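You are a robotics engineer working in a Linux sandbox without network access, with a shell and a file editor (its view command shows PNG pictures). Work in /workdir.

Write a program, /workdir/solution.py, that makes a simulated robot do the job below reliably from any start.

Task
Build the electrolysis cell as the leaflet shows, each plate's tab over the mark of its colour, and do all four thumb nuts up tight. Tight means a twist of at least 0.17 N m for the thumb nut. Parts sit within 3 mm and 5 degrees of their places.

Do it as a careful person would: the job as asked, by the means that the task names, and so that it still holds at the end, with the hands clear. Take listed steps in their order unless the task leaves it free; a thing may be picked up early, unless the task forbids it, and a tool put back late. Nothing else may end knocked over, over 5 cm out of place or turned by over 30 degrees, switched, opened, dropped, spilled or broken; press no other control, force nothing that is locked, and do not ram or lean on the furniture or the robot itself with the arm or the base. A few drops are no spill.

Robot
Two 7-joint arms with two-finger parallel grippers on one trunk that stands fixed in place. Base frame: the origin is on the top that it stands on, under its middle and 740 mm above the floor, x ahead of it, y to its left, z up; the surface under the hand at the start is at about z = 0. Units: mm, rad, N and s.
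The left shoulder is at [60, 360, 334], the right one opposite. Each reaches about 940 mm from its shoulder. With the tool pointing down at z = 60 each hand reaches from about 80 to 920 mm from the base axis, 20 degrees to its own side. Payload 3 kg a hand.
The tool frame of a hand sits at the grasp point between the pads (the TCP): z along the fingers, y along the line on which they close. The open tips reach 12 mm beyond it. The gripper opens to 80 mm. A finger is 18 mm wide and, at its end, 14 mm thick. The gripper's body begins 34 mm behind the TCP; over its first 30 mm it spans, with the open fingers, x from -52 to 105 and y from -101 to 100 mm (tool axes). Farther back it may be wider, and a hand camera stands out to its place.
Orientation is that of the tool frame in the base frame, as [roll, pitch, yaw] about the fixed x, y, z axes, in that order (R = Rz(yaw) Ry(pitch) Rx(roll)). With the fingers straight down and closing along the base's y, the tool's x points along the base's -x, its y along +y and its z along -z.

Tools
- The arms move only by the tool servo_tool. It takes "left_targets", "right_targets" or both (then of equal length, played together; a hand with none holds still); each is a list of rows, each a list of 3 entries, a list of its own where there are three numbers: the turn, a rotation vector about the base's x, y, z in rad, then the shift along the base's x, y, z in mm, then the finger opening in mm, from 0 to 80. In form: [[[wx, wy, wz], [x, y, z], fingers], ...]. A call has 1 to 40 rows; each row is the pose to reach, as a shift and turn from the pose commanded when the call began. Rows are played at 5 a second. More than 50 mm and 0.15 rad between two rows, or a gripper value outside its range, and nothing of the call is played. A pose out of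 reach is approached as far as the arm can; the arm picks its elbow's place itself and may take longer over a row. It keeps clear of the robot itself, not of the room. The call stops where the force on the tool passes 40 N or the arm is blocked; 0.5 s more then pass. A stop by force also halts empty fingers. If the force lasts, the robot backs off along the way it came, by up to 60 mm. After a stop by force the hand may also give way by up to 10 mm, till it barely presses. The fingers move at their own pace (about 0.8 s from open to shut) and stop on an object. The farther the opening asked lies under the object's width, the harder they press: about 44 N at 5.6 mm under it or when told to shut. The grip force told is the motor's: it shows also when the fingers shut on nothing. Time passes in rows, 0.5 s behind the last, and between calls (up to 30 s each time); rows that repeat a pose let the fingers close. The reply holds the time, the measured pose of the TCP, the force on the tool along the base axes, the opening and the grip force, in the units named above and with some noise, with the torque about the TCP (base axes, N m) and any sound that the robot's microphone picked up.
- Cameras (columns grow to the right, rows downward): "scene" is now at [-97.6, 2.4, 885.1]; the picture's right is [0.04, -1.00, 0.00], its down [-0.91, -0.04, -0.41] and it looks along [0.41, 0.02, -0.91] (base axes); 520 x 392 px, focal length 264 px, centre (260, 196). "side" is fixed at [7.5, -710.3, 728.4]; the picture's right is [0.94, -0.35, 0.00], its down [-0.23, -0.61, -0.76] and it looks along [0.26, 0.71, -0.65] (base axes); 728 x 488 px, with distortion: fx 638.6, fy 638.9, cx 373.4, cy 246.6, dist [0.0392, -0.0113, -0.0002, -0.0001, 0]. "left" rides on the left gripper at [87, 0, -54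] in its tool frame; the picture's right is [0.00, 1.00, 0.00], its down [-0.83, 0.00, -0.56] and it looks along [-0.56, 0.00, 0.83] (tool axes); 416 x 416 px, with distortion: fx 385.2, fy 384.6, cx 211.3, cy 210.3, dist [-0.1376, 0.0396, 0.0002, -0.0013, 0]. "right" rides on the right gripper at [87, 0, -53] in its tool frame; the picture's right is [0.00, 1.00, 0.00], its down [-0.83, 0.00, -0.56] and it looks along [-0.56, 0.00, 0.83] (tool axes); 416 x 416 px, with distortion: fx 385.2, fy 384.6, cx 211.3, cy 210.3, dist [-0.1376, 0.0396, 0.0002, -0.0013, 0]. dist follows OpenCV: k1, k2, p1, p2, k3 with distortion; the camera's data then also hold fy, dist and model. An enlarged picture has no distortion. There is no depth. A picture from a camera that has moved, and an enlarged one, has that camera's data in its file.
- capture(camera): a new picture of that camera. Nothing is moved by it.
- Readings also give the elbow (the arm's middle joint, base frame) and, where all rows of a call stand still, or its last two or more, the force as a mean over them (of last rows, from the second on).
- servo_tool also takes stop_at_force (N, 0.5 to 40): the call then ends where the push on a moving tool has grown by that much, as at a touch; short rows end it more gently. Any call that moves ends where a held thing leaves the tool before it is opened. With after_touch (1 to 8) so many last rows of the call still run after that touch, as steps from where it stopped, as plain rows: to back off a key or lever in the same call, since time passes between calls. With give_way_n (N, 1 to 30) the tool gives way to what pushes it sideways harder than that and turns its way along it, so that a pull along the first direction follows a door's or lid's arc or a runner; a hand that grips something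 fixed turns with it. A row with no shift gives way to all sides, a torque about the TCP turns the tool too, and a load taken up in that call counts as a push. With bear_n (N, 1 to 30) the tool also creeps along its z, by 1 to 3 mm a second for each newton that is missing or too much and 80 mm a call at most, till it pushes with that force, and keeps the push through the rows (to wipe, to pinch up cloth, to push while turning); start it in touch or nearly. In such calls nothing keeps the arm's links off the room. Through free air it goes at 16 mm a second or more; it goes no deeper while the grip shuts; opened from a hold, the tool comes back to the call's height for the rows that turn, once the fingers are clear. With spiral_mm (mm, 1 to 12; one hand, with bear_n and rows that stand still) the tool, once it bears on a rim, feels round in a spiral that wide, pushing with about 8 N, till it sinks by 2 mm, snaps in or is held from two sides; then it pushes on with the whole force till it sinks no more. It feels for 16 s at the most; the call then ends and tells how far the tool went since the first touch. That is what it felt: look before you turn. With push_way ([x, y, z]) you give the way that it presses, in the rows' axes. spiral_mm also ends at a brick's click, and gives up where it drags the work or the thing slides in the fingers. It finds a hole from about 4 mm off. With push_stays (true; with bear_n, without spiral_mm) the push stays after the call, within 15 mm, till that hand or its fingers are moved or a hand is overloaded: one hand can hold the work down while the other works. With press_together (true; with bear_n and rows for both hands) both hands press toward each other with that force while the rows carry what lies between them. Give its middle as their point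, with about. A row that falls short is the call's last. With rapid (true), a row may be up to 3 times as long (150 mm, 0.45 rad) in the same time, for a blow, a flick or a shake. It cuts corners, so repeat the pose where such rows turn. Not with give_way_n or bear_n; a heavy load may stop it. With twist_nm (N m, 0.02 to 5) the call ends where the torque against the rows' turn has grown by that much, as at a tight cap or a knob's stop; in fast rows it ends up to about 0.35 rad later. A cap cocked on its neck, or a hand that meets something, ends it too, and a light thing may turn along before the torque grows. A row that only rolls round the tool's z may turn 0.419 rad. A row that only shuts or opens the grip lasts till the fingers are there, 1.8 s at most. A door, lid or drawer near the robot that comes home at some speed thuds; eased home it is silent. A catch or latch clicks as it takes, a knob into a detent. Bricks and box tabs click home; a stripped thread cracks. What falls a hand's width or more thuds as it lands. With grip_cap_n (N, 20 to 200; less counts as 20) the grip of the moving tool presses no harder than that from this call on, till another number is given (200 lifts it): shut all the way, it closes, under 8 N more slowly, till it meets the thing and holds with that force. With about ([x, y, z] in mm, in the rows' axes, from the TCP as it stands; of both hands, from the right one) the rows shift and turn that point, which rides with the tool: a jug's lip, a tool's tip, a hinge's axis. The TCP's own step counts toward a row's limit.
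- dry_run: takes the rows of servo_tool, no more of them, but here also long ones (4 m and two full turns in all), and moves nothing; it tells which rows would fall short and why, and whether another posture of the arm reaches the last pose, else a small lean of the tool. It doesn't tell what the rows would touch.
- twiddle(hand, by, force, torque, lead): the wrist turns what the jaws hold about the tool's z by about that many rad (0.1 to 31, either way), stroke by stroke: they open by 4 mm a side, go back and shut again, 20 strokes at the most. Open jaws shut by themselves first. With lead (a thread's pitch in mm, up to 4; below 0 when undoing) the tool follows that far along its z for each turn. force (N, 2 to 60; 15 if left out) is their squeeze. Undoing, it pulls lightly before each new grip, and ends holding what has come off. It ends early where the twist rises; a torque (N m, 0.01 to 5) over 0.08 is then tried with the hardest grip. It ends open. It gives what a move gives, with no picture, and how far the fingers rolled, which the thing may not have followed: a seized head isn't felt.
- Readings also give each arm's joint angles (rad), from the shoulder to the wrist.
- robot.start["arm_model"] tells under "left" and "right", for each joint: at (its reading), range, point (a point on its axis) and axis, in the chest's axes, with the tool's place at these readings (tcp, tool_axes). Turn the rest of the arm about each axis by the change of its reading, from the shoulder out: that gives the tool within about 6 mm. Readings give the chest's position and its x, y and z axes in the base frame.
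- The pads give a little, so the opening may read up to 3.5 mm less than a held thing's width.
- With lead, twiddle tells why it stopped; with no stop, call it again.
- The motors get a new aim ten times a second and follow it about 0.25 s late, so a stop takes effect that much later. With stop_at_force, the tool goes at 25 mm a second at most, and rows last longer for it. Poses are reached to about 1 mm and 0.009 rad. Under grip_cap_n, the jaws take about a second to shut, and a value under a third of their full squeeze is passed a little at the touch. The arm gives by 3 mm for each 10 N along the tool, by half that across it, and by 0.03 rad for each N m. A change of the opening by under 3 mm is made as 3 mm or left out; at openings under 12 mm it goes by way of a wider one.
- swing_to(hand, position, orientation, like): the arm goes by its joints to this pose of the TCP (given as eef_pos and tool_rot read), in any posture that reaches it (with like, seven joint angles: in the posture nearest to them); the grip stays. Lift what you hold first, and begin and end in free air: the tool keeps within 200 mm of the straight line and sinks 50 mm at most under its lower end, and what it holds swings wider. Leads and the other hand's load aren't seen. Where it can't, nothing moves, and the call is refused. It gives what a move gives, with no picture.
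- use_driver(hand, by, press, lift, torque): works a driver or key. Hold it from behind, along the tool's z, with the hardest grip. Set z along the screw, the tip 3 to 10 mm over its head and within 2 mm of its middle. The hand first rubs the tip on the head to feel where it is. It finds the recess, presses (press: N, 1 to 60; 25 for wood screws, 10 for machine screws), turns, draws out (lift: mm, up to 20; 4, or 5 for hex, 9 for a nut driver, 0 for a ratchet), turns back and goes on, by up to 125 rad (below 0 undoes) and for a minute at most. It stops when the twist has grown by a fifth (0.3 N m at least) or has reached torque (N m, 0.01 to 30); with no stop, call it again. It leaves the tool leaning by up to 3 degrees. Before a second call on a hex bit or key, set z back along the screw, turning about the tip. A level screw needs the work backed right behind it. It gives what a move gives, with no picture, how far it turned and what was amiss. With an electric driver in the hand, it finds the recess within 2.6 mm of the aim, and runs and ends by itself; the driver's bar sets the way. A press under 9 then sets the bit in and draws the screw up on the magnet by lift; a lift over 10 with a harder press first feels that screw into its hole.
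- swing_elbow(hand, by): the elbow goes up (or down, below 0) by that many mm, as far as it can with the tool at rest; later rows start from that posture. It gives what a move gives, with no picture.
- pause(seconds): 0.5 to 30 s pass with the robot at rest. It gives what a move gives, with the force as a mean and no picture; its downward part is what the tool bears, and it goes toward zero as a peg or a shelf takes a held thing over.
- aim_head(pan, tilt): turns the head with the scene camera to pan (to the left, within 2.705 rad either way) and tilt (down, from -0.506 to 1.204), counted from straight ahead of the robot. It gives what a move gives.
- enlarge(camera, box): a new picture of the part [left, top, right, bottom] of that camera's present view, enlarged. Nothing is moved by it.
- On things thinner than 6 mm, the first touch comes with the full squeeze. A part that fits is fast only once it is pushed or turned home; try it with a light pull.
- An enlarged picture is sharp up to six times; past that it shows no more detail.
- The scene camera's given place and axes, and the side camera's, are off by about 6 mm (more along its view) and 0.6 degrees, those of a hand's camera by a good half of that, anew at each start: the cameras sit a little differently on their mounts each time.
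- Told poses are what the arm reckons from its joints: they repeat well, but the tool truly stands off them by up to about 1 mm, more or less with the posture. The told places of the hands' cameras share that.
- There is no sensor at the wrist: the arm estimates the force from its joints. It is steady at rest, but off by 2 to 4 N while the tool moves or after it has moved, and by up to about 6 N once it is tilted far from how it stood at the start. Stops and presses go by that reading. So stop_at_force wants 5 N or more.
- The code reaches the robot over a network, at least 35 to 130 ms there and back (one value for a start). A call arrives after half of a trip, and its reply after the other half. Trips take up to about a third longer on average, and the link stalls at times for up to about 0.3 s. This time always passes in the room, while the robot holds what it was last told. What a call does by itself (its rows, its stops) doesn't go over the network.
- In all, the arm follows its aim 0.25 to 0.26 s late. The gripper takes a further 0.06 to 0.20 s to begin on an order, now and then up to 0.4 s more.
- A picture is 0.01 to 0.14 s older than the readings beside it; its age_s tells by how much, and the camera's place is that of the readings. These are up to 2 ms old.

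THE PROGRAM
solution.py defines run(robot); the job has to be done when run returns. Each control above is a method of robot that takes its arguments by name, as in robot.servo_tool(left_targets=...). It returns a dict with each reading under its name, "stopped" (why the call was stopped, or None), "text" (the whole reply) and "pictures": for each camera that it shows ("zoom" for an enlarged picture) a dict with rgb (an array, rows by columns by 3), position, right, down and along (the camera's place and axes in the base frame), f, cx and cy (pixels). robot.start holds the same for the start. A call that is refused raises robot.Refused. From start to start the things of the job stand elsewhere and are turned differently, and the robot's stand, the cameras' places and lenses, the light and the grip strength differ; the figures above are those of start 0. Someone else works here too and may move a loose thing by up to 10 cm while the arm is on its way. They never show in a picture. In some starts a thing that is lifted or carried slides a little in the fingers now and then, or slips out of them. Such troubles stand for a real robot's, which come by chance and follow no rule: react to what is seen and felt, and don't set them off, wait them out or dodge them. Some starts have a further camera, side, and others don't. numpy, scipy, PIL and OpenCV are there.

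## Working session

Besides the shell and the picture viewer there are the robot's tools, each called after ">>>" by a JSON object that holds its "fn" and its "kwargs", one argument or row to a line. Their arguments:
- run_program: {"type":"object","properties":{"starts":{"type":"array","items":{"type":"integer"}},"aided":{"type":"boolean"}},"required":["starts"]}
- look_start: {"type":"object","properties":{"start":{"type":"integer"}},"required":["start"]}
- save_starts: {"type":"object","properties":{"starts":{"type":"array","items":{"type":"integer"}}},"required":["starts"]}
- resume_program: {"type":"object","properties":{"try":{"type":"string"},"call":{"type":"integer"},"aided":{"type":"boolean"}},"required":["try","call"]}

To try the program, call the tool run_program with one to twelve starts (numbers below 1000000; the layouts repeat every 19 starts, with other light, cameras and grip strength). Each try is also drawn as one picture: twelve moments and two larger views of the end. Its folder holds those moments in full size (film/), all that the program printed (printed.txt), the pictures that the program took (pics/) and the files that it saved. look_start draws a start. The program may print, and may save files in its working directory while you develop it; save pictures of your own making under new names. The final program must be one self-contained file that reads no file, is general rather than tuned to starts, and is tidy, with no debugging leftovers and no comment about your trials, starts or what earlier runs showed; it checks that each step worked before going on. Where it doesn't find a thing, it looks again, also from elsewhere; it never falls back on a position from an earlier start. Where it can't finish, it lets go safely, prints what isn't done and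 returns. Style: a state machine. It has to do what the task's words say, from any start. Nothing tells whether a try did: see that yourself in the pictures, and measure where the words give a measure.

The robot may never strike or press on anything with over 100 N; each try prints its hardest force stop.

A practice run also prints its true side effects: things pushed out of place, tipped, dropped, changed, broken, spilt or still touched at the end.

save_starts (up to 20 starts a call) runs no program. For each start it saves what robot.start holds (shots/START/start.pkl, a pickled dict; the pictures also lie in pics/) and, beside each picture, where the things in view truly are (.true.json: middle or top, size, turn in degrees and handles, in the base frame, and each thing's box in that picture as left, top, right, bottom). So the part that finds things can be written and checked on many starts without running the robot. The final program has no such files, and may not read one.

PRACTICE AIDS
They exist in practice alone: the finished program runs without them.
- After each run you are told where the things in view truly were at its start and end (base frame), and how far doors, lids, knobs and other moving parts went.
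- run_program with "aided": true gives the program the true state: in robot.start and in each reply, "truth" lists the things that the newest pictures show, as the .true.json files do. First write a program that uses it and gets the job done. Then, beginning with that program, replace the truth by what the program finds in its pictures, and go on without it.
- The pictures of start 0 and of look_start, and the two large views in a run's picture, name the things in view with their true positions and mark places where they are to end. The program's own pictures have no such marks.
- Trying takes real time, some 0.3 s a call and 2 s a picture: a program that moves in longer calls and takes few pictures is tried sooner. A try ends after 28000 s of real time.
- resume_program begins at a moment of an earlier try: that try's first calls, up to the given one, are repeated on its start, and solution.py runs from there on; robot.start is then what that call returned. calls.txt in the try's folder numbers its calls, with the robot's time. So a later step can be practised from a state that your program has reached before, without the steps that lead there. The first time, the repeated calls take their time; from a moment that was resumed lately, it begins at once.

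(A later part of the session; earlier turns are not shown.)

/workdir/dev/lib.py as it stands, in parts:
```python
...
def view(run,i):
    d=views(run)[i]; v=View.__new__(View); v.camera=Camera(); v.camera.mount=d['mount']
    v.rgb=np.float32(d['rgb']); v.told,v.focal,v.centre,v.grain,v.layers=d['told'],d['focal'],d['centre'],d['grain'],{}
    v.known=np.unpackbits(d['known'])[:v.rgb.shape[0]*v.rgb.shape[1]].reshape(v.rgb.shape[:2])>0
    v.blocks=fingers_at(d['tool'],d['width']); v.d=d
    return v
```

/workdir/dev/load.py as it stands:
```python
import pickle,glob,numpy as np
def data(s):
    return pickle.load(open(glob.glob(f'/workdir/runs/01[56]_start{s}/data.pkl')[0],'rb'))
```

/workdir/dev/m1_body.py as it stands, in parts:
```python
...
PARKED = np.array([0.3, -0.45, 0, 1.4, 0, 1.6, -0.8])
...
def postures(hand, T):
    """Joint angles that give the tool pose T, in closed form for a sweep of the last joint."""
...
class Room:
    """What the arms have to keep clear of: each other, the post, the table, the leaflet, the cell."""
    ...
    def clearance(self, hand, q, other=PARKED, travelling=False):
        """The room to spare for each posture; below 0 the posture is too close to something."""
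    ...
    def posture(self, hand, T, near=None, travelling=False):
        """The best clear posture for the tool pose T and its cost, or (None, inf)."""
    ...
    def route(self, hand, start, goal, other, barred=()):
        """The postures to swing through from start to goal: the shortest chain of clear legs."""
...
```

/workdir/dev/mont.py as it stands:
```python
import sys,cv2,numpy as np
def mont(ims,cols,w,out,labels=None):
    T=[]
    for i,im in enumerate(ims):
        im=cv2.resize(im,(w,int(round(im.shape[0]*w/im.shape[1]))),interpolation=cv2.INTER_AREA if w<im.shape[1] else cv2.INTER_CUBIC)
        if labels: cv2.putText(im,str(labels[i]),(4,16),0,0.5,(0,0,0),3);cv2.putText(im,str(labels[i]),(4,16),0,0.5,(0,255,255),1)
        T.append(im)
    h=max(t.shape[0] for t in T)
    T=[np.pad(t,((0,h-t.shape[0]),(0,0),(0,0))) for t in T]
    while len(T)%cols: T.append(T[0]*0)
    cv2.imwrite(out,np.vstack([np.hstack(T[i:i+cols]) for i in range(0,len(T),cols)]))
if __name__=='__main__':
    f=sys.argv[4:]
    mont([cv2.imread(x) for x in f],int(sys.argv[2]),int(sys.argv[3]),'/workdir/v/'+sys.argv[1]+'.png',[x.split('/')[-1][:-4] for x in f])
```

```bash
cd /workdir/dev; cat m6_world.py
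```

```text
# ---------------------------------------------------------------- what is where

HEAD_TILT = 1.13
TABLE_AREA = ((370, 0), (350, 600))     # middle and reach
CALIBRATION_VIEWS = [flat(25, 0, 185, -1.2), flat(25, 0, 185, 1.2), flat(85, 15, 185, 0), flat(15, -15, 125, 0)]


class Eyes:
    """Takes views with the head's camera and with those of the hands."""

    def __init__(self, arms):
        self.arms = arms
        self.cameras = {name: Camera() for name in ("scene", *HANDS)}
        self.seats = {hand: inverse(arms.tool(hand)) @ told_pose(arms.reading["pictures"][hand]) for hand in HANDS}

    def look(self, hand):
        self.arms.call("pause", seconds=0.5)
        picture = self.arms.call("capture", camera=hand)["pictures"][hand]
        tool, gap = self.arms.tool(hand), self.arms.width(hand) / 2
        fingers = [box((-12, 12), (side * (gap - 2), side * (gap + 32)), (-34, 14)).at(tool) for side in (-1, 1)]
        return View(self.cameras[hand], [picture], fingers, told=tool @ self.seats[hand])

    def overview(self, pan):
        """The table and the leaflet from the head, pieced together from enlarged pictures."""
        self.arms.park()
        self.arms.call("aim_head", pan=pan, tilt=HEAD_TILT)
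        whole = self.arms.call("capture", camera="scene")["pictures"]["scene"]
        tiles = []
        for xs, ys in itertools.product(((-20, 330), (330, 760)), ((-600, -200), (-200, 200), (200, 600))):
            top = LEAFLET_HEIGHT if xs[0] > 0 and sum(ys) == 0 else 0
            seen = carry(inverse(told_pose(whole)), box(xs, ys, (0, top)).corners())
            pixels = seen[:, :2] / seen[:, 2:] * whole["f"] + (whole["cx"], whole["cy"])
            frame = np.r_[np.maximum(pixels.min(0) - 2, 0), np.minimum(pixels.max(0) + 2, whole["rgb"].shape[1::-1])]
            tiles.append(self.arms.call("enlarge", camera="scene", box=[int(n) for n in frame])["pictures"]["zoom"])
        return View(self.cameras["scene"], tiles, focal=950)


@dataclass(eq=False)
class Thing:
    shape: Shape
    pose: np.ndarray = None     # None while it is not known
    seen_close: bool = False

    @property
    def place(self):
        return self.pose[:3, 3]


def convincing(shape):
    """The least score with which a hand's view shows such a thing."""
    return 0.33 if shape is BLOCK else 0.42


def sliding_along(eye, T, rise):
    """T raised by that much along the line of sight from the eye."""
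    sight = eye - T[:3, 3]
    return moved(T, sight * rise / sight[2])


class World:
    """Where the things are, as far as the views have shown it."""

    def __init__(self, room):
        self.room = room
        self.leaflet, self.trays = Thing(LEAFLET), [Thing(SHEET_TRAY), Thing(BAR_TRAY)]
        self.loose = [Thing(step.shape) for step in assembly()]
        self.built = []     # shapes and their seats
        self.mirages = []   # things from the head's views that a closer look did not bear out

    def known(self, without=None):
        return [thing for thing in self.loose if thing.pose is not None and thing is not without]

    def built_things(self):
        return [Thing(shape, self.room.cell @ seat) for shape, seat in self.built]

    def cell_boxes(self):
        """The cell as far as it is built, and the leaflet."""
        return (bulk_of([Thing(CELL, self.room.cell)] + self.built_things())
                + [solid.grown(3) for solid in bulk_of([self.leaflet])])

    def boxes(self, without=None):
        return self.cell_boxes() + bulk_of(self.trays + self.known(without))

    def cell_clutter(self):
        return Clutter(self.cell_boxes(), self.room.cell[:3, 3])

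    def find_cell(self, view):
        """Finds the leaflet and the cell's base in the head's view."""
        T, score = search(LEAFLET, view, grid((520, 0, 0), (130, 250), 6), 2, 0.2)[0]
        if score < 0.4:
            raise Trouble("the leaflet is not to be seen")
        self.leaflet.pose = self.room.leaflet = standing(view.eye, T)
        T, score = search(CELL, view.without(bulk_of([self.leaflet])), table_places(0, 7), 3)[0]
        if score < 0.4:
            raise Trouble("the cell's base is not to be seen")
        self.room.cell = standing(view.eye, T)

    def survey(self, view):
        """Finds the trays and parts whose places are not known in the head's view."""
        view = view.without(bulk_of([self.leaflet]))
        for tray in self.trays:
            if tray.pose is None:
                T, score = search(tray.shape, view, table_places(0, 7), 2, 0.2)[0]
                tray.pose = standing(view.eye, T) if score > 0.3 else None
        for shape in (GASKET, ANODE, MEMBRANE, CATHODE, BAR, NUT, BLOCK):
            missing = [part for part in self.loose if part.shape is shape and part.pose is None]
            if missing:
                places = table_places(12, 5 if shape in (BAR, NUT) else 7)
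                found = self.candidates(shape, view, places, len(missing))
                for part, (T, score) in zip(missing, found):
                    if score > 0.3:
                        part.pose = self.rested(part, T, view.eye, 25)

    def rivals(self, shape, without=None):
        """The known things that one of this shape could be mistaken for."""
        things = self.known(without) + self.built_things()
        if shape is BLOCK:
            return [Thing(CELL, self.room.cell)] + [thing for thing in things if thing.shape not in (BAR, NUT)]
        return [thing for thing in things if thing.shape is shape]

    def candidates(self, shape, view, places, count):
        """The likeliest poses among the places for things of this shape that are not known yet."""
        taken = [thing.place for thing in self.rivals(shape) + self.mirages if shape is BLOCK or thing.shape is shape]
        radius = 18 if shape is NUT else 25

        def free(points):
            return np.all([np.linalg.norm((points - place)[..., :2], axis=-1) > radius for place in taken] +
                          [np.ones(points.shape[:-1], bool)], 0)

        return [(T, score) for T, score in search(shape, view, places[free(places)], count + 2) if free(T[:3, 3])]

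    def rested(self, part, T, eye, doubt):
        """The pose T, moved along the line of sight to where the part lies on something."""
        shape, T = part.shape, tidied(part.shape, T)
        if T[2, 2] > 0.9985:
            T = flat(*T[:3, 3], yaw_of(T))
        floors = [thing.shape.boxes[0].at(thing.pose) for thing in self.trays + [Thing(CELL, self.room.cell)]
                  if thing.pose is not None]
        gaps = [Clutter(boxes, T[:3, 3]).leeway(shape.bulk(T)) for boxes in (floors, self.boxes(part))]
        gap = gaps[0] if gaps[0] < 0 else min(gaps, key=abs)
        return sliding_along(eye, T, -gap) if gap < doubt and (abs(gap) < doubt or gaps[0] < 0) else T

    def sight(self, part, view, reach, spread, heights=None):
        """Looks for the part within reach of where it is thought to be; tells whether it is there."""
        rivals = [thing for thing in self.rivals(part.shape, part) if math.dist(thing.place, part.place) > 30]
        masked = view.without([solid.grown(1) for solid in bulk_of(rivals)]) if reach > 30 else view
        T, score = locate(part.shape, [masked], part.pose, reach, spread, heights)
        if score < convincing(part.shape) or any(math.dist(thing.place, T[:3, 3]) < 10 for thing in rivals):
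            return False
        part.pose, part.seen_close = self.rested(part, T, view.eye, 3.5), True
        return True

    def sight_around(self, part, view):
        """Looks for the part at its place and then around it, and takes in its neighbours as well."""
        guess = part.pose
        if not (self.sight(part, view, 24, 0.35) or self.sight(part, view, 120, math.pi, (5, 20))):
            return False
        for thing in self.known(part):
            if math.dist(thing.place, part.place) < 130 and view.shows(thing.place[None])[0] and not thing.seen_close:
                self.sight(thing, view, 15, 0.2)
        for fixture in self.trays + [self.leaflet]:
            if fixture.pose is not None and min(off_slab(guess[:3, 3], b.pose, b.half) for b in bulk_of([fixture])) < 70:
                self.refit_fixture(fixture, view)
        part.pose = self.rested(part, part.pose, view.eye, 3.5)
        return True

    def refit_fixture(self, fixture, view):
        steps = (0,) if fixture.seen_close else (-6, -3, 0, 3, 6)
        starts = [fixture.pose @ pose((x, y, 0)) for x in steps for y in steps]
        T, score = best_fit(fixture.shape, starts, [view], (4, 4, 0.1, 0.001, 0.001, 0.01), 3, bulk_of(self.known()))
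        if score > 0.4:
            fixture.pose, fixture.seen_close = T, True
            self.room.leaflet = self.leaflet.pose

    def sight_cell(self, view, blocks=()):
        """Measures the cell's pose in a hand's view; blocks hide parts of it."""
        blocks = list(blocks) + bulk_of(self.built_things())
        starts = [self.room.cell @ pose((x, y, 0)) for x in (-4, 0, 4) for y in (-4, 0, 4)]
        T, score = best_fit(CELL, starts, [view], LEVEL, 3, blocks)
        if score < 0.45:
            rough, _ = locate(CELL, [view.without(blocks[:1])], self.room.cell, 110, 0.8)
            T, score = fit(CELL, standing(view.eye, rough), [view], LEVEL, 3, blocks)
        if score < 0.45:
            raise CellLost("the cell is not where it was")
        self.room.cell = flat(*T[:2, 3], 0, yaw_of(T))


class CellLost(Trouble):
    """A hand's camera does not show the cell where it was."""


def bulk_of(things):
    return [solid for thing in things if thing.pose is not None for solid in thing.shape.bulk(thing.pose)]


def standing(eye, T):
    """The pose T, seen from the eye, of a thing that stands on the table."""
    return flat(*sliding_along(eye, T, -T[2, 3])[:3, 3], yaw_of(T))


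def table_places(height, step):
    return grid((*TABLE_AREA[0], height), TABLE_AREA[1], step)
```

```bash
cd /workdir/dev; cat m7_job.py
```

```text
# ---------------------------------------------------------------- the job

TOUCH, BUMP, PUSH = 5.0, 8.0, 12.0      # forces that end a move
NUT_OPENING = 34.0
NUT_TRAVEL = 5.5        # from where a nut rests on its thread to its seat; a turn takes it 1 mm down
TIGHT = 0.26            # the twist for the nuts, with a margin over what is asked
TROUBLES_PER_STEP = 12


class State(Enum):
    CLEAR_VIEW = auto()
    FIND_CELL = auto()
    CALIBRATE = auto()
    SURVEY = auto()
    SWEEP = auto()
    CHOOSE = auto()
    APPROACH = auto()
    DRAG = auto()
    GRIP = auto()
    CARRY = auto()
    SET_DOWN = auto()
    ALIGN = auto()
    INSERT = auto()
    CHECK = auto()
    THREAD = auto()
    RUN_DOWN = auto()
    TIGHTEN = auto()
    RECOVER = auto()
    FINISH = auto()
    DONE = auto()


class Job:
    """The state machine: each state is the method of its name, which returns the next state."""

    def __init__(self, robot):
        self.room = Room()
        self.arms = Arms(robot, self.room)
        self.eyes, self.world = Eyes(self.arms), World(self.room)
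        self.planner = Planner(self.room, self.arms.joints)
        self.todo, self.slack_nuts = assembly(), []
        self.uncalibrated = list(HANDS)
        self.pans = itertools.cycle((0.0, 0.25, -0.25))
        self.overview = None
        self.troubles = 0
        self.part = None        # the part that is being worked on
        self.reach = None       # the plan that a hand is following
        self.held = None        # the part's pose in that hand, while it is held

    @property
    def step(self):
        return self.todo[0]

    @property
    def hand(self):
        return self.reach.hand

    def run(self):
        state = State.CLEAR_VIEW
        while state is not State.DONE:
            try:
                state = getattr(self, state.name.lower())()
            except Trouble as trouble:
                print(f"{state.name}: {trouble}")
                self.troubles += 1
                if state is State.FINISH:
                    break
                state = State.RECOVER if self.troubles < TROUBLES_PER_STEP else State.FINISH
        undone = [f"the {step.shape.name} is not on" for step in self.todo]
        undone += ["a thumb nut is not tight" for _ in self.slack_nuts]
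        print("Not done: " + "; ".join(undone) if undone else "The cell is built and its four nuts are tight.")

    # -- finding things

    def clear_view(self):
        """Draws both hands back and up from where they start."""
        for hand in HANDS:
            self.arms.slide(hand, moved(self.arms.tool(hand), (-100, 0, 120)))
        return State.FIND_CELL

    def find_cell(self):
        self.overview = self.eyes.overview(next(self.pans))
        self.world.find_cell(self.overview)
        return State.CALIBRATE if self.uncalibrated else State.CHOOSE

    def calibrate(self):
        """Fits each hand camera's mount, and the head camera's, to the cell's base."""
        hand, rough = self.uncalibrated[0], self.room.cell
        views = []
        for q in self.planner.circuit(hand, CALIBRATION_VIEWS):
            self.arms.engage(hand, q)
            views.append(self.eyes.look(hand))
        T, _ = locate(CELL, views, rough, 24, 0.12)
        for reach in (8, 3):
            T, score = fit(CELL, flat(*T[:2, 3], 0, yaw_of(T)), views, LEVEL, reach, calibrate=True)
        if score < 0.5:
            views[0].camera.mount, self.room.cell = np.eye(4), None
            raise Trouble(f"the {hand} camera does not show the cell where the head's camera did")
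        self.room.cell = flat(*T[:2, 3], 0, yaw_of(T))
        shift = (self.room.cell - rough)[:3, 3]
        if np.linalg.norm(shift) < 25:
            self.overview.camera.mount = inverse(self.overview.told) @ moved(self.overview.pose, shift)
            self.world.leaflet.pose = self.room.leaflet = moved(self.room.leaflet, shift)
        self.uncalibrated.pop(0)
        if self.uncalibrated:
            return State.CALIBRATE
        self.world.survey(self.overview)
        return State.CHOOSE

    def survey(self):
        self.world.survey(self.eyes.overview(next(self.pans)))
        return State.CHOOSE if self.choices() else State.SWEEP

    def sweep(self):
        raise Trouble(f"the {self.step.shape.name} is nowhere to be seen")

    def choices(self):
        return [part for part in self.world.known() if part.shape is self.step.shape]

    def sighted(self, hand):
        """Looks at the part with that hand's camera, and forgets its place if it is not there."""
        if not self.world.sight_around(self.part, self.eyes.look(hand)):
            if not self.part.seen_close:
                self.world.mirages.append(replace(self.part))
            self.part.pose, self.part.seen_close = None, False
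            raise Trouble(f"the {self.part.shape.name} is not where it was")

    # -- taking a part

    def plan_grip(self, part, like=None):
        return self.planner.picking(self.step, part.pose, self.world.boxes(part), self.world.cell_clutter(), like)

    def choose(self):
        if not self.todo:
            return State.TIGHTEN
        plans = [(self.plan_grip(part), part) for part in self.choices()]
        if not plans:
            return State.SURVEY
        self.reach, self.part = min(plans, key=lambda plan: plan[0].cost if plan[0] else math.inf)
        return State.APPROACH if self.reach else State.DRAG

    def approach(self):
        """Looks from above and again from close by, until the plan for the grip holds."""
        for _ in range(5):
            self.arms.engage(self.hand, self.reach.high)
            self.sighted(self.hand)
            earlier, self.reach = self.reach, self.plan_grip(self.part, self.reach)
            if self.reach is None:
                return State.CHOOSE
            if not self.reach.alike(earlier):
                continue
            self.arms.fingers(self.hand, self.reach.opening)
            self.arms.move(self.hand, self.reach.back(LOW_LOOK), step=25)
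            self.sighted(self.hand)
            earlier, self.reach = self.reach, self.plan_grip(self.part, self.reach)
            if self.reach and self.reach.alike(earlier):
                return State.GRIP
            self.arms.retreat(earlier, 5)
            if self.reach is None:
                return State.CHOOSE
        raise Trouble(f"no plan for gripping the {self.part.shape.name} holds")

    def grip(self):
        arms, hand, grip = self.arms, self.hand, self.reach
        self.planner.failed.append(grip)
        if abs(arms.opening[hand] - grip.opening) > 2:
            arms.fingers(hand, grip.opening)
        arms.move(hand, grip.back(LOW_LOOK - 10))
        arms.move(hand, grip.back(14), step=10, stop_at_force=BUMP)
        arms.settle(hand, grip.back(14), 0.6)
        stopped = arms.slide(hand, grip.back(-3 if grip.on_floor else 0), step=2 if grip.on_floor else 4, stop_at_force=TOUCH)
        if stopped and (grip.tool - arms.tool(hand))[:3, 3] @ grip.way > (1.8 if grip.on_floor else 4):
            raise Trouble(f"the fingers met something on their way to the {self.part.shape.name}")
        arms.fingers(hand, 0, grip_cap_n=self.part.shape.squeeze)
        self.held = inverse(arms.tool(hand)) @ self.part.pose
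        self.check_width()
        arms.retreat(grip, LOW_LOOK)
        self.check_width()
        self.planner.failed.pop()
        return State.CARRY

    def holding(self):
        return self.held is not None and -7 < self.arms.width(self.hand) - self.reach.width < 5

    def check_width(self):
        if not self.holding():
            raise Trouble(f"the fingers do not hold the {self.part.shape.name}")

    def drag(self):
        raise Trouble("drag")

    # -- putting it on

    def sight_held(self, view):
        """Measures the part's pose in the fingers."""
        self.check_width()
        shape, tool = self.part.shape, self.arms.tool(self.hand)
        closing = abs(self.held[1, :3])
        slack = (*(3 - 2 * closing), *((0.02, 0.02, 0.01) if shape is NUT else 0.04 + 0.06 * closing))
        starts = [tool @ pose((x, 0, z)) @ self.held for x in (-6, -3, 0, 3, 6) for z in (-3, 0, 3)]
        T, score = best_fit(shape, starts, [view], slack, 2.5)
        if score < 0.3:
            T, score = locate(shape, [view], tool @ self.held, 24, 0.2)
        if score < 0.25:
            raise Trouble(f"the {shape.name} is not to be made out in the fingers")
        self.held = inverse(tool) @ T
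        self.room.load = corners_of(shape.bulk(self.held))

    def plan_placing(self, like=None):
        return self.planner.placing(self.step, self.hand, self.held, self.reach.width, self.world.cell_clutter(), like)

    def carry(self):
        self.sight_held(self.eyes.look(self.hand))
        placing = self.plan_placing()
        if placing is None:
            return State.SET_DOWN
        self.reach = placing
        self.arms.travel(self.hand, placing.high)
        return State.ALIGN

    def set_down(self):
        """Lays the part on a free spot, to take it anew."""
        arms, hand = self.arms, self.hand
        self.reach, lying = self.planner.setting_down(self.step, hand, self.held, self.reach.width,
                                                      self.world.boxes(self.part), self.world.cell_clutter())
        arms.travel(hand, self.reach.high)
        arms.move(hand, self.reach.back(LOW_LOOK), step=25)
        arms.slide(hand, self.reach.back(12), step=10, stop_at_force=BUMP)
        arms.slide(hand, self.reach.back(-3), step=3, stop_at_force=TOUCH)
        self.let_go(lying)
        arms.retreat(self.reach, LOW_LOOK)
        self.sighted(hand)
        return State.CHOOSE

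    def let_go(self, T):
        self.part.pose, self.held, self.room.load = T, None, np.zeros((0, 3))
        self.arms.fingers(self.hand, self.reach.width + RELEASE)

    def height_over_seat(self, tool):
        return (tool @ self.held)[2, 3] - self.step.seats[0][2, 3]

    def over_guides(self, gap):
        """The tool's pose with the part that far above the tops of its pins or rods."""
        lowest = corners_of(self.part.shape.bulk(self.reach.tool @ self.held))[:, 2].min()
        return self.reach.back(self.step.guide_top + gap - lowest)

    def align(self):
        """Sees the part and the cell in one picture, and brings the one over the other."""
        arms, hand = self.arms, self.hand
        for _ in range(6):
            view = self.eyes.look(hand)
            self.sight_held(view)
            self.world.sight_cell(view, self.part.shape.bulk(arms.tool(hand) @ self.held))
            earlier, placing = self.reach, self.plan_placing(self.reach)
            if placing is None or not placing.alike(earlier):
                arms.retreat(earlier, 5)
                return State.CARRY
            self.reach = placing
            hover = self.over_guides(7)
            distance, angle = apart(arms.tool(hand), hover)
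            if distance < 2.5 and angle < 0.03:
                return State.THREAD if self.part.shape is NUT else State.INSERT
            if distance > 30:
                arms.slide(hand, moved(hover, (0, 0, 25)), step=25)
            arms.move(hand, hover, step=10, stop_at_force=BUMP)
        raise Trouble(f"the {self.part.shape.name} does not line up with the cell")

    def insert(self):
        arms, hand, step = self.arms, self.hand, self.step
        arms.settle(hand, self.over_guides(3), 0.35)
        goal = self.reach.back(-1.5 if self.height_over_seat(self.reach.tool) < 1 else 0)
        arms.slide(hand, goal, step=3, stop_at_force=PUSH)
        if self.height_over_seat(arms.tool(hand)) > step.highest + 1:
            arms.play(hand, arms.still(hand, 2), bear_n=PUSH, spiral_mm=4, push_way=[0, 0, -1])
        if self.height_over_seat(arms.tool(hand)) > step.highest + 1:
            raise Trouble(f"the {step.shape.name} does not go on")
        seat = min(step.seats, key=lambda seat: apart(self.room.cell @ seat, arms.tool(hand) @ self.held)[1])
        self.let_go(self.room.cell @ seat)
        arms.retreat(self.reach, HOVER)
        return State.CHECK

    def check(self):
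        """Sees whether the part lies on its seat."""
        view, part = self.eyes.look(self.hand), self.part
        self.world.sight_cell(view, part.shape.bulk(part.pose))
        seat = min(self.step.seats, key=lambda seat: apart(self.room.cell @ seat, part.pose)[1])
        starts = [self.room.cell @ seat @ pose((0, 0, z)) for z in (0, 4, 9, 15)]
        T, score = best_fit(part.shape, starts, [view], (0.7, 0.7, 5, 0.1, 0.1, 0.02), 2.5)
        distance, angle = apart(T, starts[0])
        if score < 0.3 or distance > 3 or angle > 0.085:
            print("CHECK", score, distance, angle)
        self.tick_off(seat)
        return State.CHOOSE

    def tick_off(self, seat):
        self.world.loose.remove(self.part)
        self.world.built.append((self.todo.pop(0).shape, seat))
        self.part, self.troubles = None, 0

    # -- the nuts

    def thread(self):
        """Lowers the nut on to its rod and turns it until the thread has taken it."""
        arms, hand = self.arms, self.hand
        arms.settle(hand, self.over_guides(2), 0.3)
        arms.slide(hand, self.reach.back(NUT_TRAVEL - 2), step=1.5, stop_at_force=TOUCH)
        if self.height_over_seat(arms.tool(hand)) > NUT_TRAVEL + 1.3:
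            arms.play(hand, arms.still(hand, 2), bear_n=BUMP, spiral_mm=3, push_way=[0, 0, -1])
        if self.height_over_seat(arms.tool(hand)) > NUT_TRAVEL + 1.5:
            raise Trouble("the thumb nut does not go on to its rod")
        angle = min(STROKE, self.room.roll_range(hand, arms.joints(hand))[1])
        axis = ((arms.tool(hand) @ self.held) - arms.tool(hand))[:3, 3]
        rows = [[[0, 0, -turn], [0, 0, 0], 0] for turn in np.linspace(0, angle, 2 + int(angle / 0.14))[1:]]
        arms.play(hand, rows, bear_n=TOUCH, about=axis.tolist())
        self.let_go(self.room.cell @ self.step.seats[0])
        return State.RUN_DOWN

    def centre_on(self, seat, height):
        """Brings the open fingers around the nut that is that high above its seat."""
        tool = self.arms.tool(self.hand)
        goal = flat(*carry(self.room.cell @ seat, (0, 0, height + NUT_HELD[2, 3])), yaw_of(tool)) @ DOWN
        self.arms.move(self.hand, goal, step=10, stop_at_force=BUMP)
        self.arms.settle(self.hand, goal, 0.3)

    def twiddle(self, angle, torque):
        """Turns the nut between the fingers on; tells how far the fingers rolled and whether it got tight."""
        stopped = self.arms.drive(self.hand, "twiddle", None, dict(hand=self.hand, by=angle, lead=1, force=15, torque=torque))
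        self.arms.opening[self.hand] = NUT_OPENING
        return self.arms.reading["fingers rolled"], stopped is not None

    def run_down(self):
        seat = self.step.seats[0]
        self.centre_on(seat, NUT_TRAVEL - 0.5)
        for _ in range(12):
            rolled, tight = self.twiddle(6.3, 0.07)
            if tight:
                break
        self.arms.retreat(self.reach, HOVER)
        self.slack_nuts.append(self.step)
        return State.CHECK

    def tighten(self):
        """Tightens the nuts crosswise, going round until none of them turns any more."""
        step = self.slack_nuts[0]
        self.reach = self.planner.turning(step)
        self.arms.engage(self.hand, self.reach.high)
        self.arms.fingers(self.hand, NUT_OPENING)
        self.world.sight_cell(self.eyes.look(self.hand))
        self.reach = self.planner.turning(step, self.reach)
        self.arms.move(self.hand, self.reach.back(HOVER), step=25)
        self.centre_on(step.seats[0], 0)
        rolled, tight = self.twiddle(6.3, TIGHT)
        self.arms.retreat(self.reach, HOVER)
        self.slack_nuts.pop(0)
        self.passes = getattr(self, "passes", 0) + 1
        if self.passes < 5:
            self.slack_nuts.append(step)
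        return State.TIGHTEN if self.slack_nuts else State.FINISH

    # -- when something goes wrong

    def recover(self):
        if self.holding():
            self.arms.rise(self.hand)
            return State.CARRY
        if self.held is not None:
            self.part.pose = self.arms.tool(self.hand) @ self.held
            self.let_go(self.part.pose)
            self.part.pose = None
        for hand in HANDS:
            self.arms.rise(hand)
        return State.FIND_CELL if self.room.cell is None else State.CALIBRATE if self.uncalibrated else State.CHOOSE

    def finish(self):
        self.arms.park()
        return State.DONE


def run(robot):
    Job(robot).run()
```

```bash
cd /workdir/dev; cat dbg.py x1.py lib.py sv.py t9.py; ls ../runs | tail -30
```

```text
import pickle, time, traceback
_F = open('log.txt', 'w'); _VIEWS = []; _J = {}; _N = [0]
np.set_printoptions(precision=1, suppress=True, linewidth=200)
def _log(*a): print(*a, file=_F, flush=True)
_NAMES = {'cell gasket':GASKET,'anode plate':ANODE,'cathode plate':CATHODE,'membrane frame':MEMBRANE,'top cell block':BLOCK,'clamp bar':BAR,'thumb nut':NUT,'cell base':CELL,'leaflet':LEAFLET}
def _tpose(t):
    T=flat(*t['centre'],math.radians(t['yaw'])); n=t['name']
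    if 'anode' in n: T=T@flat(12,0,0,math.pi)
    if 'cathode' in n: T=T@flat(-12,0,0,0)
    if 'bar' in n: T=T@flat(0,0,0,math.pi/2)
    if 'base' in n: T[2,3]=0
    if n=='leaflet': T=T@flat(0,-96.5,-133,math.pi/2)
    return T
def _ps(T): return 'None' if T is None else '(%.1f %.1f %.1f y%.0f t%.0f)' % (*T[:3,3], math.degrees(yaw_of(T)), math.degrees(math.acos(np.clip(T[2,2],-1,1))))
def _vs(shape, T):
    ts = [t for t in _J.get('truth', []) if _NAMES.get(t['name']) is shape]
    if not ts or T is None: return ''
    t = min(ts, key=lambda t: math.dist(_tpose(t)[:3,3], T[:3,3]))
    return ' err%s tt%s' % (T[:3,3]-_tpose(t)[:3,3], t['tilt'])
_call = Arms.call
def _logged(self, control, **a):
    _N[0] += 1
    try: r = _call(self, control, **a)
    except Trouble as e: _log('  #%d' % _N[0], control, 'REFUSED', str(e)[:200]); raise
    if r.get('truth'): _J['truth'] = r['truth']
    h = a.get('hand') or ('left' if 'left_targets' in a else 'right' if 'right_targets' in a else None)
    if h:
        ex = [l[:160] for l in r['text'].split('\n') if l and not l.startswith(('left','right','chest','head','clock','truth','stop'))]
        o = {k:v for k,v in a.items() if k not in ('hand','left_targets','right_targets','position','orientation','like')}
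        T = self.tool(h)
        _log('  #%d' % _N[0], r['clock'], control[:5], h[0], o or '', T[:3,3], 'y%.0f t%.0f' % (math.degrees(yaw_of(T)), math.degrees(tilt_of(T))), 'w', r[h+'_gripper_width'], 'F', r[h+'_wrist_force'], 'Mz', r[h+'_moment'][2], (r['stopped'] or '')[:70], ex or '')
    return r
Arms.call = _logged
_look = Eyes.look
def _looked(self, hand):
    v = _look(self, hand); j = _J['job']
    _VIEWS.append(dict(n=_N[0], hand=hand, rgb=np.uint8(np.clip(v.rgb,0,255)), told=v.told, mount=v.camera.mount, focal=v.focal, centre=v.centre, known=np.packbits(v.known), grain=v.grain, tool=self.arms.tool(hand), width=self.arms.width(hand), truth=_J.get('truth'), state=_J['state'], cell=j.room.cell, held=j.held, part=j.part and (j.part.shape.name, j.part.pose), built=[(s.name,T) for s,T in j.world.built], loose=[(t.shape.name,t.pose) for t in j.world.loose], fixtures=[(t.shape.name,t.pose) for t in j.world.trays+[j.world.leaflet]]))
    _log('  look', len(_VIEWS)-1, hand[0])
    return v
Eyes.look = _looked
def _wrapfit(name):
    f = globals()[name]
    def g(shape, *a, **k):
        _J['depth'] = _J.get('depth', 0) + 1
        try: out = f(shape, *a, **k)
        finally: _J['depth'] -= 1
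        if not _J['depth']:
            for T, s in (out if name == 'search' else [out]): _log('   ', name, shape.name, _ps(T), '%.2f' % s, _vs(shape, T))
        return out
    globals()[name] = g
for _n in ('search', 'locate', 'best_fit', 'fit'): _wrapfit(_n)
def _wrapstate(name):
    f = getattr(Job, name)
    def g(self):
        _J['state'] = name; t0 = time.process_time()
        _log(name.upper(), self.todo[0].shape.name if self.todo else '', 12-len(self.todo))
        try: out = f(self)
        except Trouble as e: _log('TROUBLE', name, e); raise
        r = self.reach
        if name in ('choose','approach','carry','align') and r: _log('   plan', r.hand, _ps(r.tool), 'c%.1f w%.1f o%.0f' % (r.cost, r.width, r.opening), 'floor'*int(r.on_floor), 'part', self.part and _ps(self.part.pose), 'held', _ps(self.held), 'cpu%.0f' % (time.process_time()-t0))
        return out
    setattr(Job, name, g)
for _s in State:
    if hasattr(Job, _s.name.lower()): _wrapstate(_s.name.lower())
def run(robot):
    job = _J['job'] = Job(robot); _J['truth'] = robot.start.get('truth', [])
    try: job.run()
    except Exception: _log(traceback.format_exc()); raise
    finally: pickle.dump(_VIEWS, open('views.pkl', 'wb'))
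def run(robot):
    job = _J['job'] = Job(robot); _J['truth'] = robot.start.get('truth', []); _J['state']='x'; A=job.arms; room=job.room
    tr = {t['name']:t for t in robot.start['truth']}
    room.leaflet=job.world.leaflet.pose=flat(535,36,0,0); room.cell=flat(301,121,0,2.4)
    def truth(name,near):
        t=min([t for t in _J['truth'] if t['name']==name],key=lambda t:math.dist(t['centre'][:2],near)); _log('   T',t['centre'],t['yaw'],t['tilt'],t['foot_top_z'])
    try:
        job.clear_view(); A.park(); h='right'
        for name,P,mode in (('cathode plate',flat(286.5,314,0,math.radians(-92)),0),('cell gasket',flat(293,455,0,math.radians(-87)),1)):
            # low side is +x in the base
            G=P@flat(0,0,17,0)@DOWN
            if room.posture(h,G)[0] is None: G=P@flat(0,0,17,math.pi)@DOWN
            if mode==1: G=moved(G,(-9,0,0))
            A.travel(h,room.posture(h,moved(G,(0,0,110)))[0]); A.fingers(h,64 if mode==0 else 80)
            A.move(h,moved(G,(0,0,14)),step=20); job.eyes.look(h); truth(name,P[:2,3])
            A.slide(h,moved(G,(0,0,-3)),step=2,stop_at_force=5); A.slide(h,moved(A.tool(h),(0,0,.7)))
            for w in ((57,53,49,45,41) if mode==0 else (72,66,60)):
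                A.fingers(h,w,grip_cap_n=20); job.eyes.look(h); truth(name,P[:2,3])
            if mode==1: A.fingers(h,0); job.eyes.look(h); truth(name,P[:2,3])
            A.slide(h,moved(A.tool(h),(0,0,30)),step=10); job.eyes.look(h); truth(name,P[:2,3])
            A.slide(h,moved(A.tool(h),(0,0,-27)),step=10,stop_at_force=6); A.fingers(h,70); A.rise(h)
    except Exception: _log(traceback.format_exc())
    finally: pickle.dump(_VIEWS, open('views.pkl', 'wb'))
import sys,glob,pickle; sys.path.insert(0,'/workdir/dev')
from load import *
from mont import mont
for _f in ('m0_head','m1_body','m2_arms','m3_shapes','m4_sight','m5_plan','m6_world','m7_job'):
    exec(compile(open(f'/workdir/dev/{_f}.py').read(),_f,'exec'))
np.set_printoptions(precision=2,suppress=True,linewidth=200)
NAMES={'cell gasket':GASKET,'anode plate':ANODE,'cathode plate':CATHODE,'membrane frame':MEMBRANE,'top cell block':BLOCK,'clamp bar':BAR,'thumb nut':NUT,'cell base':CELL}
SH={s.name:s for s in (GASKET,ANODE,CATHODE,MEMBRANE,BLOCK,BAR,NUT,CELL,SHEET_TRAY,BAR_TRAY,LEAFLET)}
def tpose(t):
    T=flat(*t['centre'],math.radians(t['yaw'])); n=t['name']
    if 'anode' in n: T=T@flat(12,0,0,math.pi)
    if 'cathode' in n: T=T@flat(-12,0,0,0)
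    if 'bar' in n: T=T@flat(0,0,0,math.pi/2)
    if 'base' in n: T[2,3]=0
    if n=='leaflet': T=T@flat(0,-96.5,-133,math.pi/2)
    return T
def fingers_at(tool,w): return [box((-12,12),(s*(w/2-2),s*(w/2+32)),(-34,14)).at(tool) for s in(-1,1)]
def draw(v,items,k=2,blocks=()):
    im=cv2.resize(np.uint8(np.clip(v.rgb[:,:,::-1],0,255)),None,fx=k,fy=k,interpolation=cv2.INTER_CUBIC)
    for sh,T in items:
        if T is None: continue
        p,n,o,w,q=match(sh,T,v,2.0,blocks)
        for u,g in zip(v.project(carry(T,p)),q/(1+o**4)):
            cv2.circle(im,tuple(int(x) for x in np.round(((u+.5)*k-.5)*8)),9,(0,255,0) if g>.4 else (255,0,255),-1,cv2.LINE_AA,3)
    return im
_C={}
def views(run):
    if run not in _C: _C.clear(); _C[run]=pickle.load(open(glob.glob(f'/workdir/runs/*{run}/views.pkl')[0],'rb'))
    return _C[run]
def view(run,i):
    d=views(run)[i]; v=View.__new__(View); v.camera=Camera(); v.camera.mount=d['mount']
    v.rgb=np.float32(d['rgb']); v.told,v.focal,v.centre,v.grain,v.layers=d['told'],d['focal'],d['centre'],d['grain'],{}
    v.known=np.unpackbits(d['known'])[:v.rgb.shape[0]*v.rgb.shape[1]].reshape(v.rgb.shape[:2])>0
    v.blocks=fingers_at(d['tool'],d['width']); v.d=d
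    return v
# sv.py run:look[:what] ...   what: p part, c cell, f fixtures, h held, l loose
from lib import *
ims=[];lab=[]
cols=int(sys.argv[1]); W=int(sys.argv[2])
for a in sys.argv[3:]:
    r,i,*w=a.split(':'); w=''.join(w); v=view(r,int(i)); d=v.d; it=[]
    if 'p' in w and d['part']: it.append((SH[d['part'][0]],d['part'][1]))
    if 'h' in w and d['held'] is not None: it.append((SH[d['part'][0]],d['tool']@d['held']))
    if 'c' in w: it.append((CELL,d['cell']))
    if 'f' in w: it+=[(SH[n],T) for n,T in d['fixtures']]
    if 'l' in w: it+=[(SH[n],T) for n,T in d['loose']]
    ims.append(draw(v,it)); lab.append(a+' '+d['state'])
mont(ims,cols,W,'/workdir/v/a.png',lab)
from lib import *
import time,json
R=pickle.load(open('t3.pkl','rb')); S6=pickle.load(open('t6.pkl','rb'))
def layout(s):
    D=data(s); truth=D[0]['truth']; room=Room(); things=[]
    for t in truth:
        T=tpose(t); sh=NAMES.get(t['name'])
        if t['name']=='leaflet': room.leaflet=T
        elif sh is CELL: room.cell=T
        else:
            T[2,3]=np.mean(t['foot_top_z'])
            if t['tilt']:
                r=min([r for r in R if r['s']==s and r['name']==sh.name],key=lambda r:apart(r['T'],T)[0]); T=tidied(sh,r['T1'] if r['a1']>r['a'] else r['T']).copy()
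            things.append([sh,T])
    C=S6[s,'cell base'][0][0]; d=(room.cell-C)[:3,3]*(1,1,0)
    fixed=[b.grown(3) for b in LEAFLET.bulk(room.leaflet)]+CELL.bulk(room.cell)
    for sh in(SHEET_TRAY,BAR_TRAY):
        T=moved(S6[s,sh.name][0][0],d); T=flat(*T[:2,3],0,yaw_of(T))
        V=[]
        for x in D:
            if x['tag'].startswith('high') and np.linalg.norm((x['tool']-T)[:2,3])<120:
                c=Camera(); c.mount,c.grey=M[s,x['hand']]; V.append(View(c,[x['pic']],fingers_at(x['tool'],80)))
        T2,a=best_fit(sh,[T@flat(x,y,0,0) for x in(-4,0,4) for y in(-4,0,4)],V,LEVEL,3,[b for q,P in things for b in q.bulk(P)]) if V else (T,0)
        pass
        fixed+=sh.bulk(T2)
    return room,things,fixed
M=pickle.load(open('mounts.pkl','rb'))
if __name__=='__main__':
  for s in [int(a) for a in sys.argv[1:]] or range(1,17):
    print(s,end=''); room,things,fixed=layout(s); P=Planner(room,lambda h:PARKED); placed=[]; line=''
    for step in assembly():
        t0=time.time(); best=None; cc=Clutter(CELL.bulk(room.cell)+placed+fixed[:1],room.cell[:3,3])
        for k,(sh,T) in enumerate(things):
            if sh is not step.shape: continue
            boxes=fixed+placed+[b for j,(q,X) in enumerate(things) if j!=k for b in q.bulk(X)]
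            for bx in ([b for b in fixed if b.half[0]>70 and b.half[1]<140],boxes):
                drop=Clutter(bx,T[:3,3]).leeway(sh.bulk(T))
                if (drop<2.5 if bx is not boxes else abs(drop)<3): T=moved(T,(0,0,-drop)); break
            g=P.picking(step,T,boxes,cc)
            c=g.cost if g else 999
            if best is None or c<best[0]: best=(c,k,g,T,boxes)
        c,k,g,T,boxes=best; things.pop(k); placed+=step.shape.bulk(room.cell@step.seats[0])
        if c>4 or g.on_floor or tilt_of(T)>.1 or (g.width<40 and step.shape is GASKET):
          line+=f" {step.shape.name[:4]}{'/%d'%math.degrees(tilt_of(T)) if tilt_of(T)>.1 else ''}:"+(f"{g.hand[0]}{c:.1f}w{g.width:.0f}"+(f"t{math.degrees(tilt_of(g.tool)):.0f}" if tilt_of(g.tool)>.05 else '')+('f' if g.on_floor else '') if g else f'NONE{T[:3,3].round()}')+f"({time.time()-t0:.0f}s)"
        if not g:
            t0=time.time(); o,sh_=P.dragging(step,T,boxes,cc); line+=f'drag {o.hand} {o.tool[:3,3].round()} {sh_.round()} {time.time()-t0:.0f}s'
        if g and P.placing(step,g.hand,inverse(g.tool)@T,g.width,cc) is None:
            t0=time.time(); P.joints=lambda h:g.high if h==g.hand else PARKED
            o,L=P.setting_down(step,g.hand,inverse(g.tool)@T,g.width,boxes,cc); P.joints=lambda h:PARKED
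            line+=f"->{L[:3,3].round()}t{math.degrees(tilt_of(o.tool)):.0f}({time.time()-t0:.0f}s)"
    print(line,flush=True)
013_start0
014_start0
015_start1
015_start2
015_start3
015_start4
016_start10
016_start11
016_start12
016_start13
016_start14
016_start15
016_start16
016_start5
016_start6
016_start7
016_start8
016_start9
017_start3
018_start3
019_start6
019_start9
020_start12
020_start14
020_start16
020_start4
020_start6
020_start9
021_start4
022_start4
```

View /workdir/start0/pics/000_side.png

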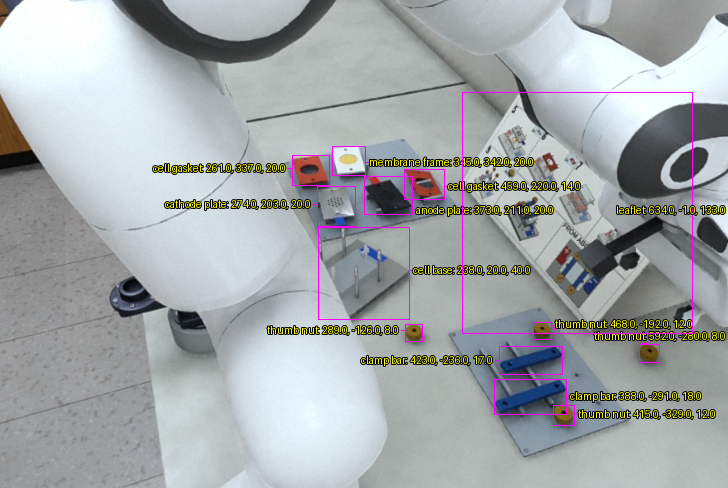

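```bash
cd /workdir; tail -60 runs/020_start6/log.txt | cut -c1-260; ls runs/020_start6
```

```text
   plan right (222.0 21.0 14.5 y-51 t180) c1.3 w24.0 o34  part (222.0 21.0 7.5 y-126 t0) held None cpu4
APPROACH thumb nut 9
TROUBLE approach the left arm has no clear way
RECOVER thumb nut 9
CHOOSE thumb nut 9
   plan right (222.0 21.0 14.5 y-51 t180) c1.3 w24.0 o34  part (222.0 21.0 7.5 y-126 t0) held None cpu4
APPROACH thumb nut 9
TROUBLE approach the left arm has no clear way
RECOVER thumb nut 9
CHOOSE thumb nut 9
   plan right (222.0 21.0 14.5 y-51 t180) c1.3 w24.0 o34  part (222.0 21.0 7.5 y-126 t0) held None cpu4
APPROACH thumb nut 9
TROUBLE approach the left arm has no clear way
RECOVER thumb nut 9
CHOOSE thumb nut 9
   plan right (222.0 21.0 14.5 y-51 t180) c1.3 w24.0 o34  part (222.0 21.0 7.5 y-126 t0) held None cpu4
APPROACH thumb nut 9
TROUBLE approach the left arm has no clear way
RECOVER thumb nut 9
CHOOSE thumb nut 9
   plan right (222.0 21.0 14.5 y-51 t180) c1.3 w24.0 o34  part (222.0 21.0 7.5 y-126 t0) held None cpu4
APPROACH thumb nut 9
TROUBLE approach the left arm has no clear way
RECOVER thumb nut 9
CHOOSE thumb nut 9
   plan right (222.0 21.0 14.5 y-51 t180) c1.3 w24.0 o34  part (222.0 21.0 7.5 y-126 t0) held None cpu3
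APPROACH thumb nut 9
TROUBLE approach the left arm has no clear way
RECOVER thumb nut 9
CHOOSE thumb nut 9
   plan right (222.0 21.0 14.5 y-51 t180) c1.3 w24.0 o34  part (222.0 21.0 7.5 y-126 t0) held None cpu4
APPROACH thumb nut 9
TROUBLE approach the left arm has no clear way
RECOVER thumb nut 9
CHOOSE thumb nut 9
   plan right (222.0 21.0 14.5 y-51 t180) c1.3 w24.0 o34  part (222.0 21.0 7.5 y-126 t0) held None cpu4
APPROACH thumb nut 9
TROUBLE approach the left arm has no clear way
RECOVER thumb nut 9
CHOOSE thumb nut 9
   plan right (222.0 21.0 14.5 y-51 t180) c1.3 w24.0 o34  part (222.0 21.0 7.5 y-126 t0) held None cpu4
APPROACH thumb nut 9
TROUBLE approach the left arm has no clear way
RECOVER thumb nut 9
CHOOSE thumb nut 9
   plan right (222.0 21.0 14.5 y-51 t180) c1.3 w24.0 o34  part (222.0 21.0 7.5 y-126 t0) held None cpu4
APPROACH thumb nut 9
TROUBLE approach the left arm has no clear way
RECOVER thumb nut 9
CHOOSE thumb nut 9
   plan right (222.0 21.0 14.5 y-51 t180) c1.3 w24.0 o34  part (222.0 21.0 7.5 y-126 t0) held None cpu3
APPROACH thumb nut 9
TROUBLE approach the left arm has no clear way
RECOVER thumb nut 9
CHOOSE thumb nut 9
   plan right (222.0 21.0 14.5 y-51 t180) c1.3 w24.0 o34  part (222.0 21.0 7.5 y-126 t0) held None cpu4
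APPROACH thumb nut 9
TROUBLE approach the left arm has no clear way
FINISH thumb nut 9
TROUBLE finish the left arm has no clear way
calls.txt
film
film.png
log.txt
pics
printed.txt
solution.py
views.pkl
```

```bash
cd /workdir; grep -n "THREAD" runs/020_start6/log.txt | head -3; n=$(grep -n "^THREAD" runs/020_start6/log.txt | head -1 | cut -d: -f1); sed -n "$((n-14)),$((n+34))p" runs/020_start6/log.txt | cut -c1-230; tail -5 runs/020_start6/calls.txt | cut -c1-300
```

```text
512:THREAD thumb nut 8
  look 62 l
    best_fit thumb nut (312.0 -117.8 117.4 y167 t1) 0.65  err[-0.   0.2  0.4] tt1
  #330 430.8 swing l  [388.2  36.  175.9] y156 t0 w 21.4 F [0.7, -0.3, 0.3] Mz 0.04  
   plan left (387.9 35.6 86.3 y156 t180) c0.6 w24.0 o0  part (312.4 -117.8 7.5 y167 t0) held (0.8 0.4 6.8 y120 t179) cpu0
ALIGN thumb nut 8
  look 63 l
    best_fit thumb nut (387.1 37.0 169.4 y36 t1) 0.60  err[-0.9  1.   0.4] tt1
    best_fit cell base (366.2 -6.4 -0.0 y6 t0) 0.70  err[ 0.2  0.6 -0. ] tt0
  #333 433.6 servo l  [388.1  34.9 126.8] y156 t0 w 21.4 F [-0.2, 0.0, 0.2] Mz -0.04  
  #334 435.3 servo l {'stop_at_force': 8.0} [388.4  34.7 101.1] y156 t0 w 21.4 F [0.1, 1.4, 0.2] Mz 0.13  
  look 64 l
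    best_fit thumb nut (387.7 35.5 94.5 y36 t1) 0.58  err[-0.3  1.5  0.5] tt1
    best_fit cell base (366.0 -6.0 0.1 y6 t0) 0.67  err[0.  1.  0.1] tt0
   plan left (388.3 35.7 86.2 y156 t180) c-1.5 w24.0 o0  part (312.4 -117.8 7.5 y167 t0) held (0.9 0.5 6.7 y120 t179) cpu1
THREAD thumb nut 8
  #337 437.8 servo l  [388.3  35.7  96. ] y156 t0 w 21.4 F [1.4, 1.4, 0.7] Mz 0.11  
  #338 438.7 servo l  [388.4  35.7  96.3] y156 t0 w 21.4 F [1.4, 1.5, 0.7] Mz 0.11  
  #339 440.2 servo l {'stop_at_force': 5.0} [388.3  35.9  92.6] y156 t0 w 21.4 F [1.2, 0.4, 1.5] Mz 0.01 stopped in row 5 (left hand): the force on the tool changed by as much 
  #340 446.2 servo l {'bear_n': 5.0, 'about': [-0.6995250927779466, 0.8360503968296058, -6.739079573041806]} [387.2  36.6  92.1] y-50 t0 w 21.4 F [1.9, -1.9, 4.7] Mz 0.04  
  #341 447.7 servo l  [387.1  36.7  92. ] y-51 t0 w 32.5 F [0.9, -0.2, 0.8] Mz 0.05  
RUN_DOWN thumb nut 8
  #342 448.9 servo l {'stop_at_force': 8.0} [387.8  37.8  75.9] y-50 t0 w 32.3 F [1.3, 1.4, 3.2] Mz -0.08  
  #343 449.8 servo l  [387.7  36.6  75.9] y-50 t0 w 32.5 F [2.0, 0.4, 1.5] Mz -0.12  
  #344 450.6 servo l  [387.7  36.5  76.9] y-51 t0 w 32.5 F [1.3, 0.4, 1.4] Mz -0.12  
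  #345 451.5 servo l  [387.8  36.4  76.8] y-51 t0 w 32.5 F [1.3, 0.4, 1.4] Mz -0.12  
  #346 452.3 servo l  [387.9  36.6  76.8] y-51 t0 w 32.5 F [0.6, 1.6, 1.0] Mz -0.12  
  #347 465.2 twidd l {'by': 6.3, 'lead': 1, 'force': 15, 'torque': 0.07} [386.1  38.6  76.8] y-63 t1 w 38.9 F [0.6, 0.7, 0.1] Mz -0.03 the twist at the wrist rose to the torque asked for ['fingers rolled: 0.14', 'strokes: 2']
  #348 466.5 servo l  [385.8  38.6 101.9] y-63 t1 w 33.9 F [1.1, 0.3, 0.9] Mz -0.08  
  #349 469.1 servo l  [388.3  37.5 134.5] y-124 t1 w 33.9 F [0.1, 0.6, 0.5] Mz -0.06  
CHECK thumb nut 8
  look 65 l
    best_fit cell base (364.6 -6.3 -0.0 y6 t0) 0.55  err[-1.4  0.7 -0. ] tt0
    best_fit thumb nut (386.3 35.8 84.8 y6 t1) 0.72  err[-1.7 -0.2 -0.2] tt0
CHOOSE thumb nut 9
   plan right (222.0 21.0 14.5 y-51 t180) c1.3 w24.0 o34  part (222.0 21.0 7.5 y-126 t0) held None cpu4
APPROACH thumb nut 9
TROUBLE approach the left arm has no clear way
RECOVER thumb nut 9
CHOOSE thumb nut 9
   plan right (222.0 21.0 14.5 y-51 t180) c1.3 w24.0 o34  part (222.0 21.0 7.5 y-126 t0) held None cpu4
APPROACH thumb nut 9
TROUBLE approach the left arm has no clear way
RECOVER thumb nut 9
CHOOSE thumb nut 9
   plan right (222.0 21.0 14.5 y-51 t180) c1.3 w24.0 o34  part (222.0 21.0 7.5 y-126 t0) held None cpu4
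APPROACH thumb nut 9
TROUBLE approach the left arm has no clear way
RECOVER thumb nut 9
CHOOSE thumb nut 9
347 465.2 s twiddle
348 466.5 s servo_tool
349 469.1 s servo_tool
350 470.2 s pause
351 470.3 s capture
```

```bash
cd /workdir/dev; cat > t14.py <<'E'
from lib import *
v=view('020_start6',65); d=v.d
room=Room(); room.cell=d['cell']; room.leaflet=d['fixtures'][2][1]
print(room.leaflet[:3,3])
T=d['tool']; q,c=room.posture('left',T); print(q,c)
qs=postures('left',T); print(len(qs))
qs=qs[(abs(qs[:,2])<1)&(abs(qs[:,4])<1.5)]
for q in qs[::3]:
    sp=room.clearance('left',q[None],travelling=True)
    try: r=len(room.route('left',q,PARKED,PARKED))
    except Trouble: r=None
    print(q,sp,r)
E
python3 t14.py; grep -n "#34[6-9]\|#35" ../runs/020_start6/log.txt | head -3; ls ../runs/020_start6/pics | tail -3; cat ../runs/020_start6/pics/$(ls ../runs/020_start6/pics | grep json | tail -1) | head -c 900
```

```text
[534.67 -30.8    0.  ]
[ 1.14  0.12 -0.36  2.53  0.09  0.52  1.69] 0.07826804539093515
45
[ 1.74  0.19 -0.93  2.52  0.31  0.54  1.54] [19.99] 1
[ 1.34  0.13 -0.55  2.53  0.14  0.52  1.65] [19.99] 1
[ 0.66  0.11  0.11  2.53 -0.02  0.52  1.77] [19.99] 1
[ 0.06  0.14  0.69  2.53 -0.18  0.52  1.88] [19.99] 1
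[-0.26  0.21  0.99  2.52 -0.34  0.54  2.  ] [19.99] 2
30:  #35 46.8 servo r  [344.6  -5.6 124.5] y-135 t0 w 80.0 F [-0.4, 1.2, 0.8] Mz -0.05  
523:  #346 452.3 servo l  [387.9  36.6  76.8] y-51 t0 w 32.5 F [0.6, 1.6, 1.0] Mz -0.12  
524:  #347 465.2 twidd l {'by': 6.3, 'lead': 1, 'force': 15, 'torque': 0.07} [386.1  38.6  76.8] y-63 t1 w 38.9 F [0.6, 0.7, 0.1] Mz -0.03 the twist at the wrist rose to the torque asked for ['fingers rolled: 0.14', 'strokes: 2']
377_left.png
393_left.json
393_left.png
{"position": [339.7, -34.8, 188.5], "right": [-0.8301, 0.5576, 0.0102], "down": [0.4667, 0.6845, 0.5599], "along": [0.3053, 0.4696, -0.8285], "f": 385.2, "cx": 211.3, "cy": 210.3, "fy": 384.6, "dist": [-0.1376, 0.0396, 0.0002, -0.0013, 0], "model": "radial", "age_s": 0.024}
```

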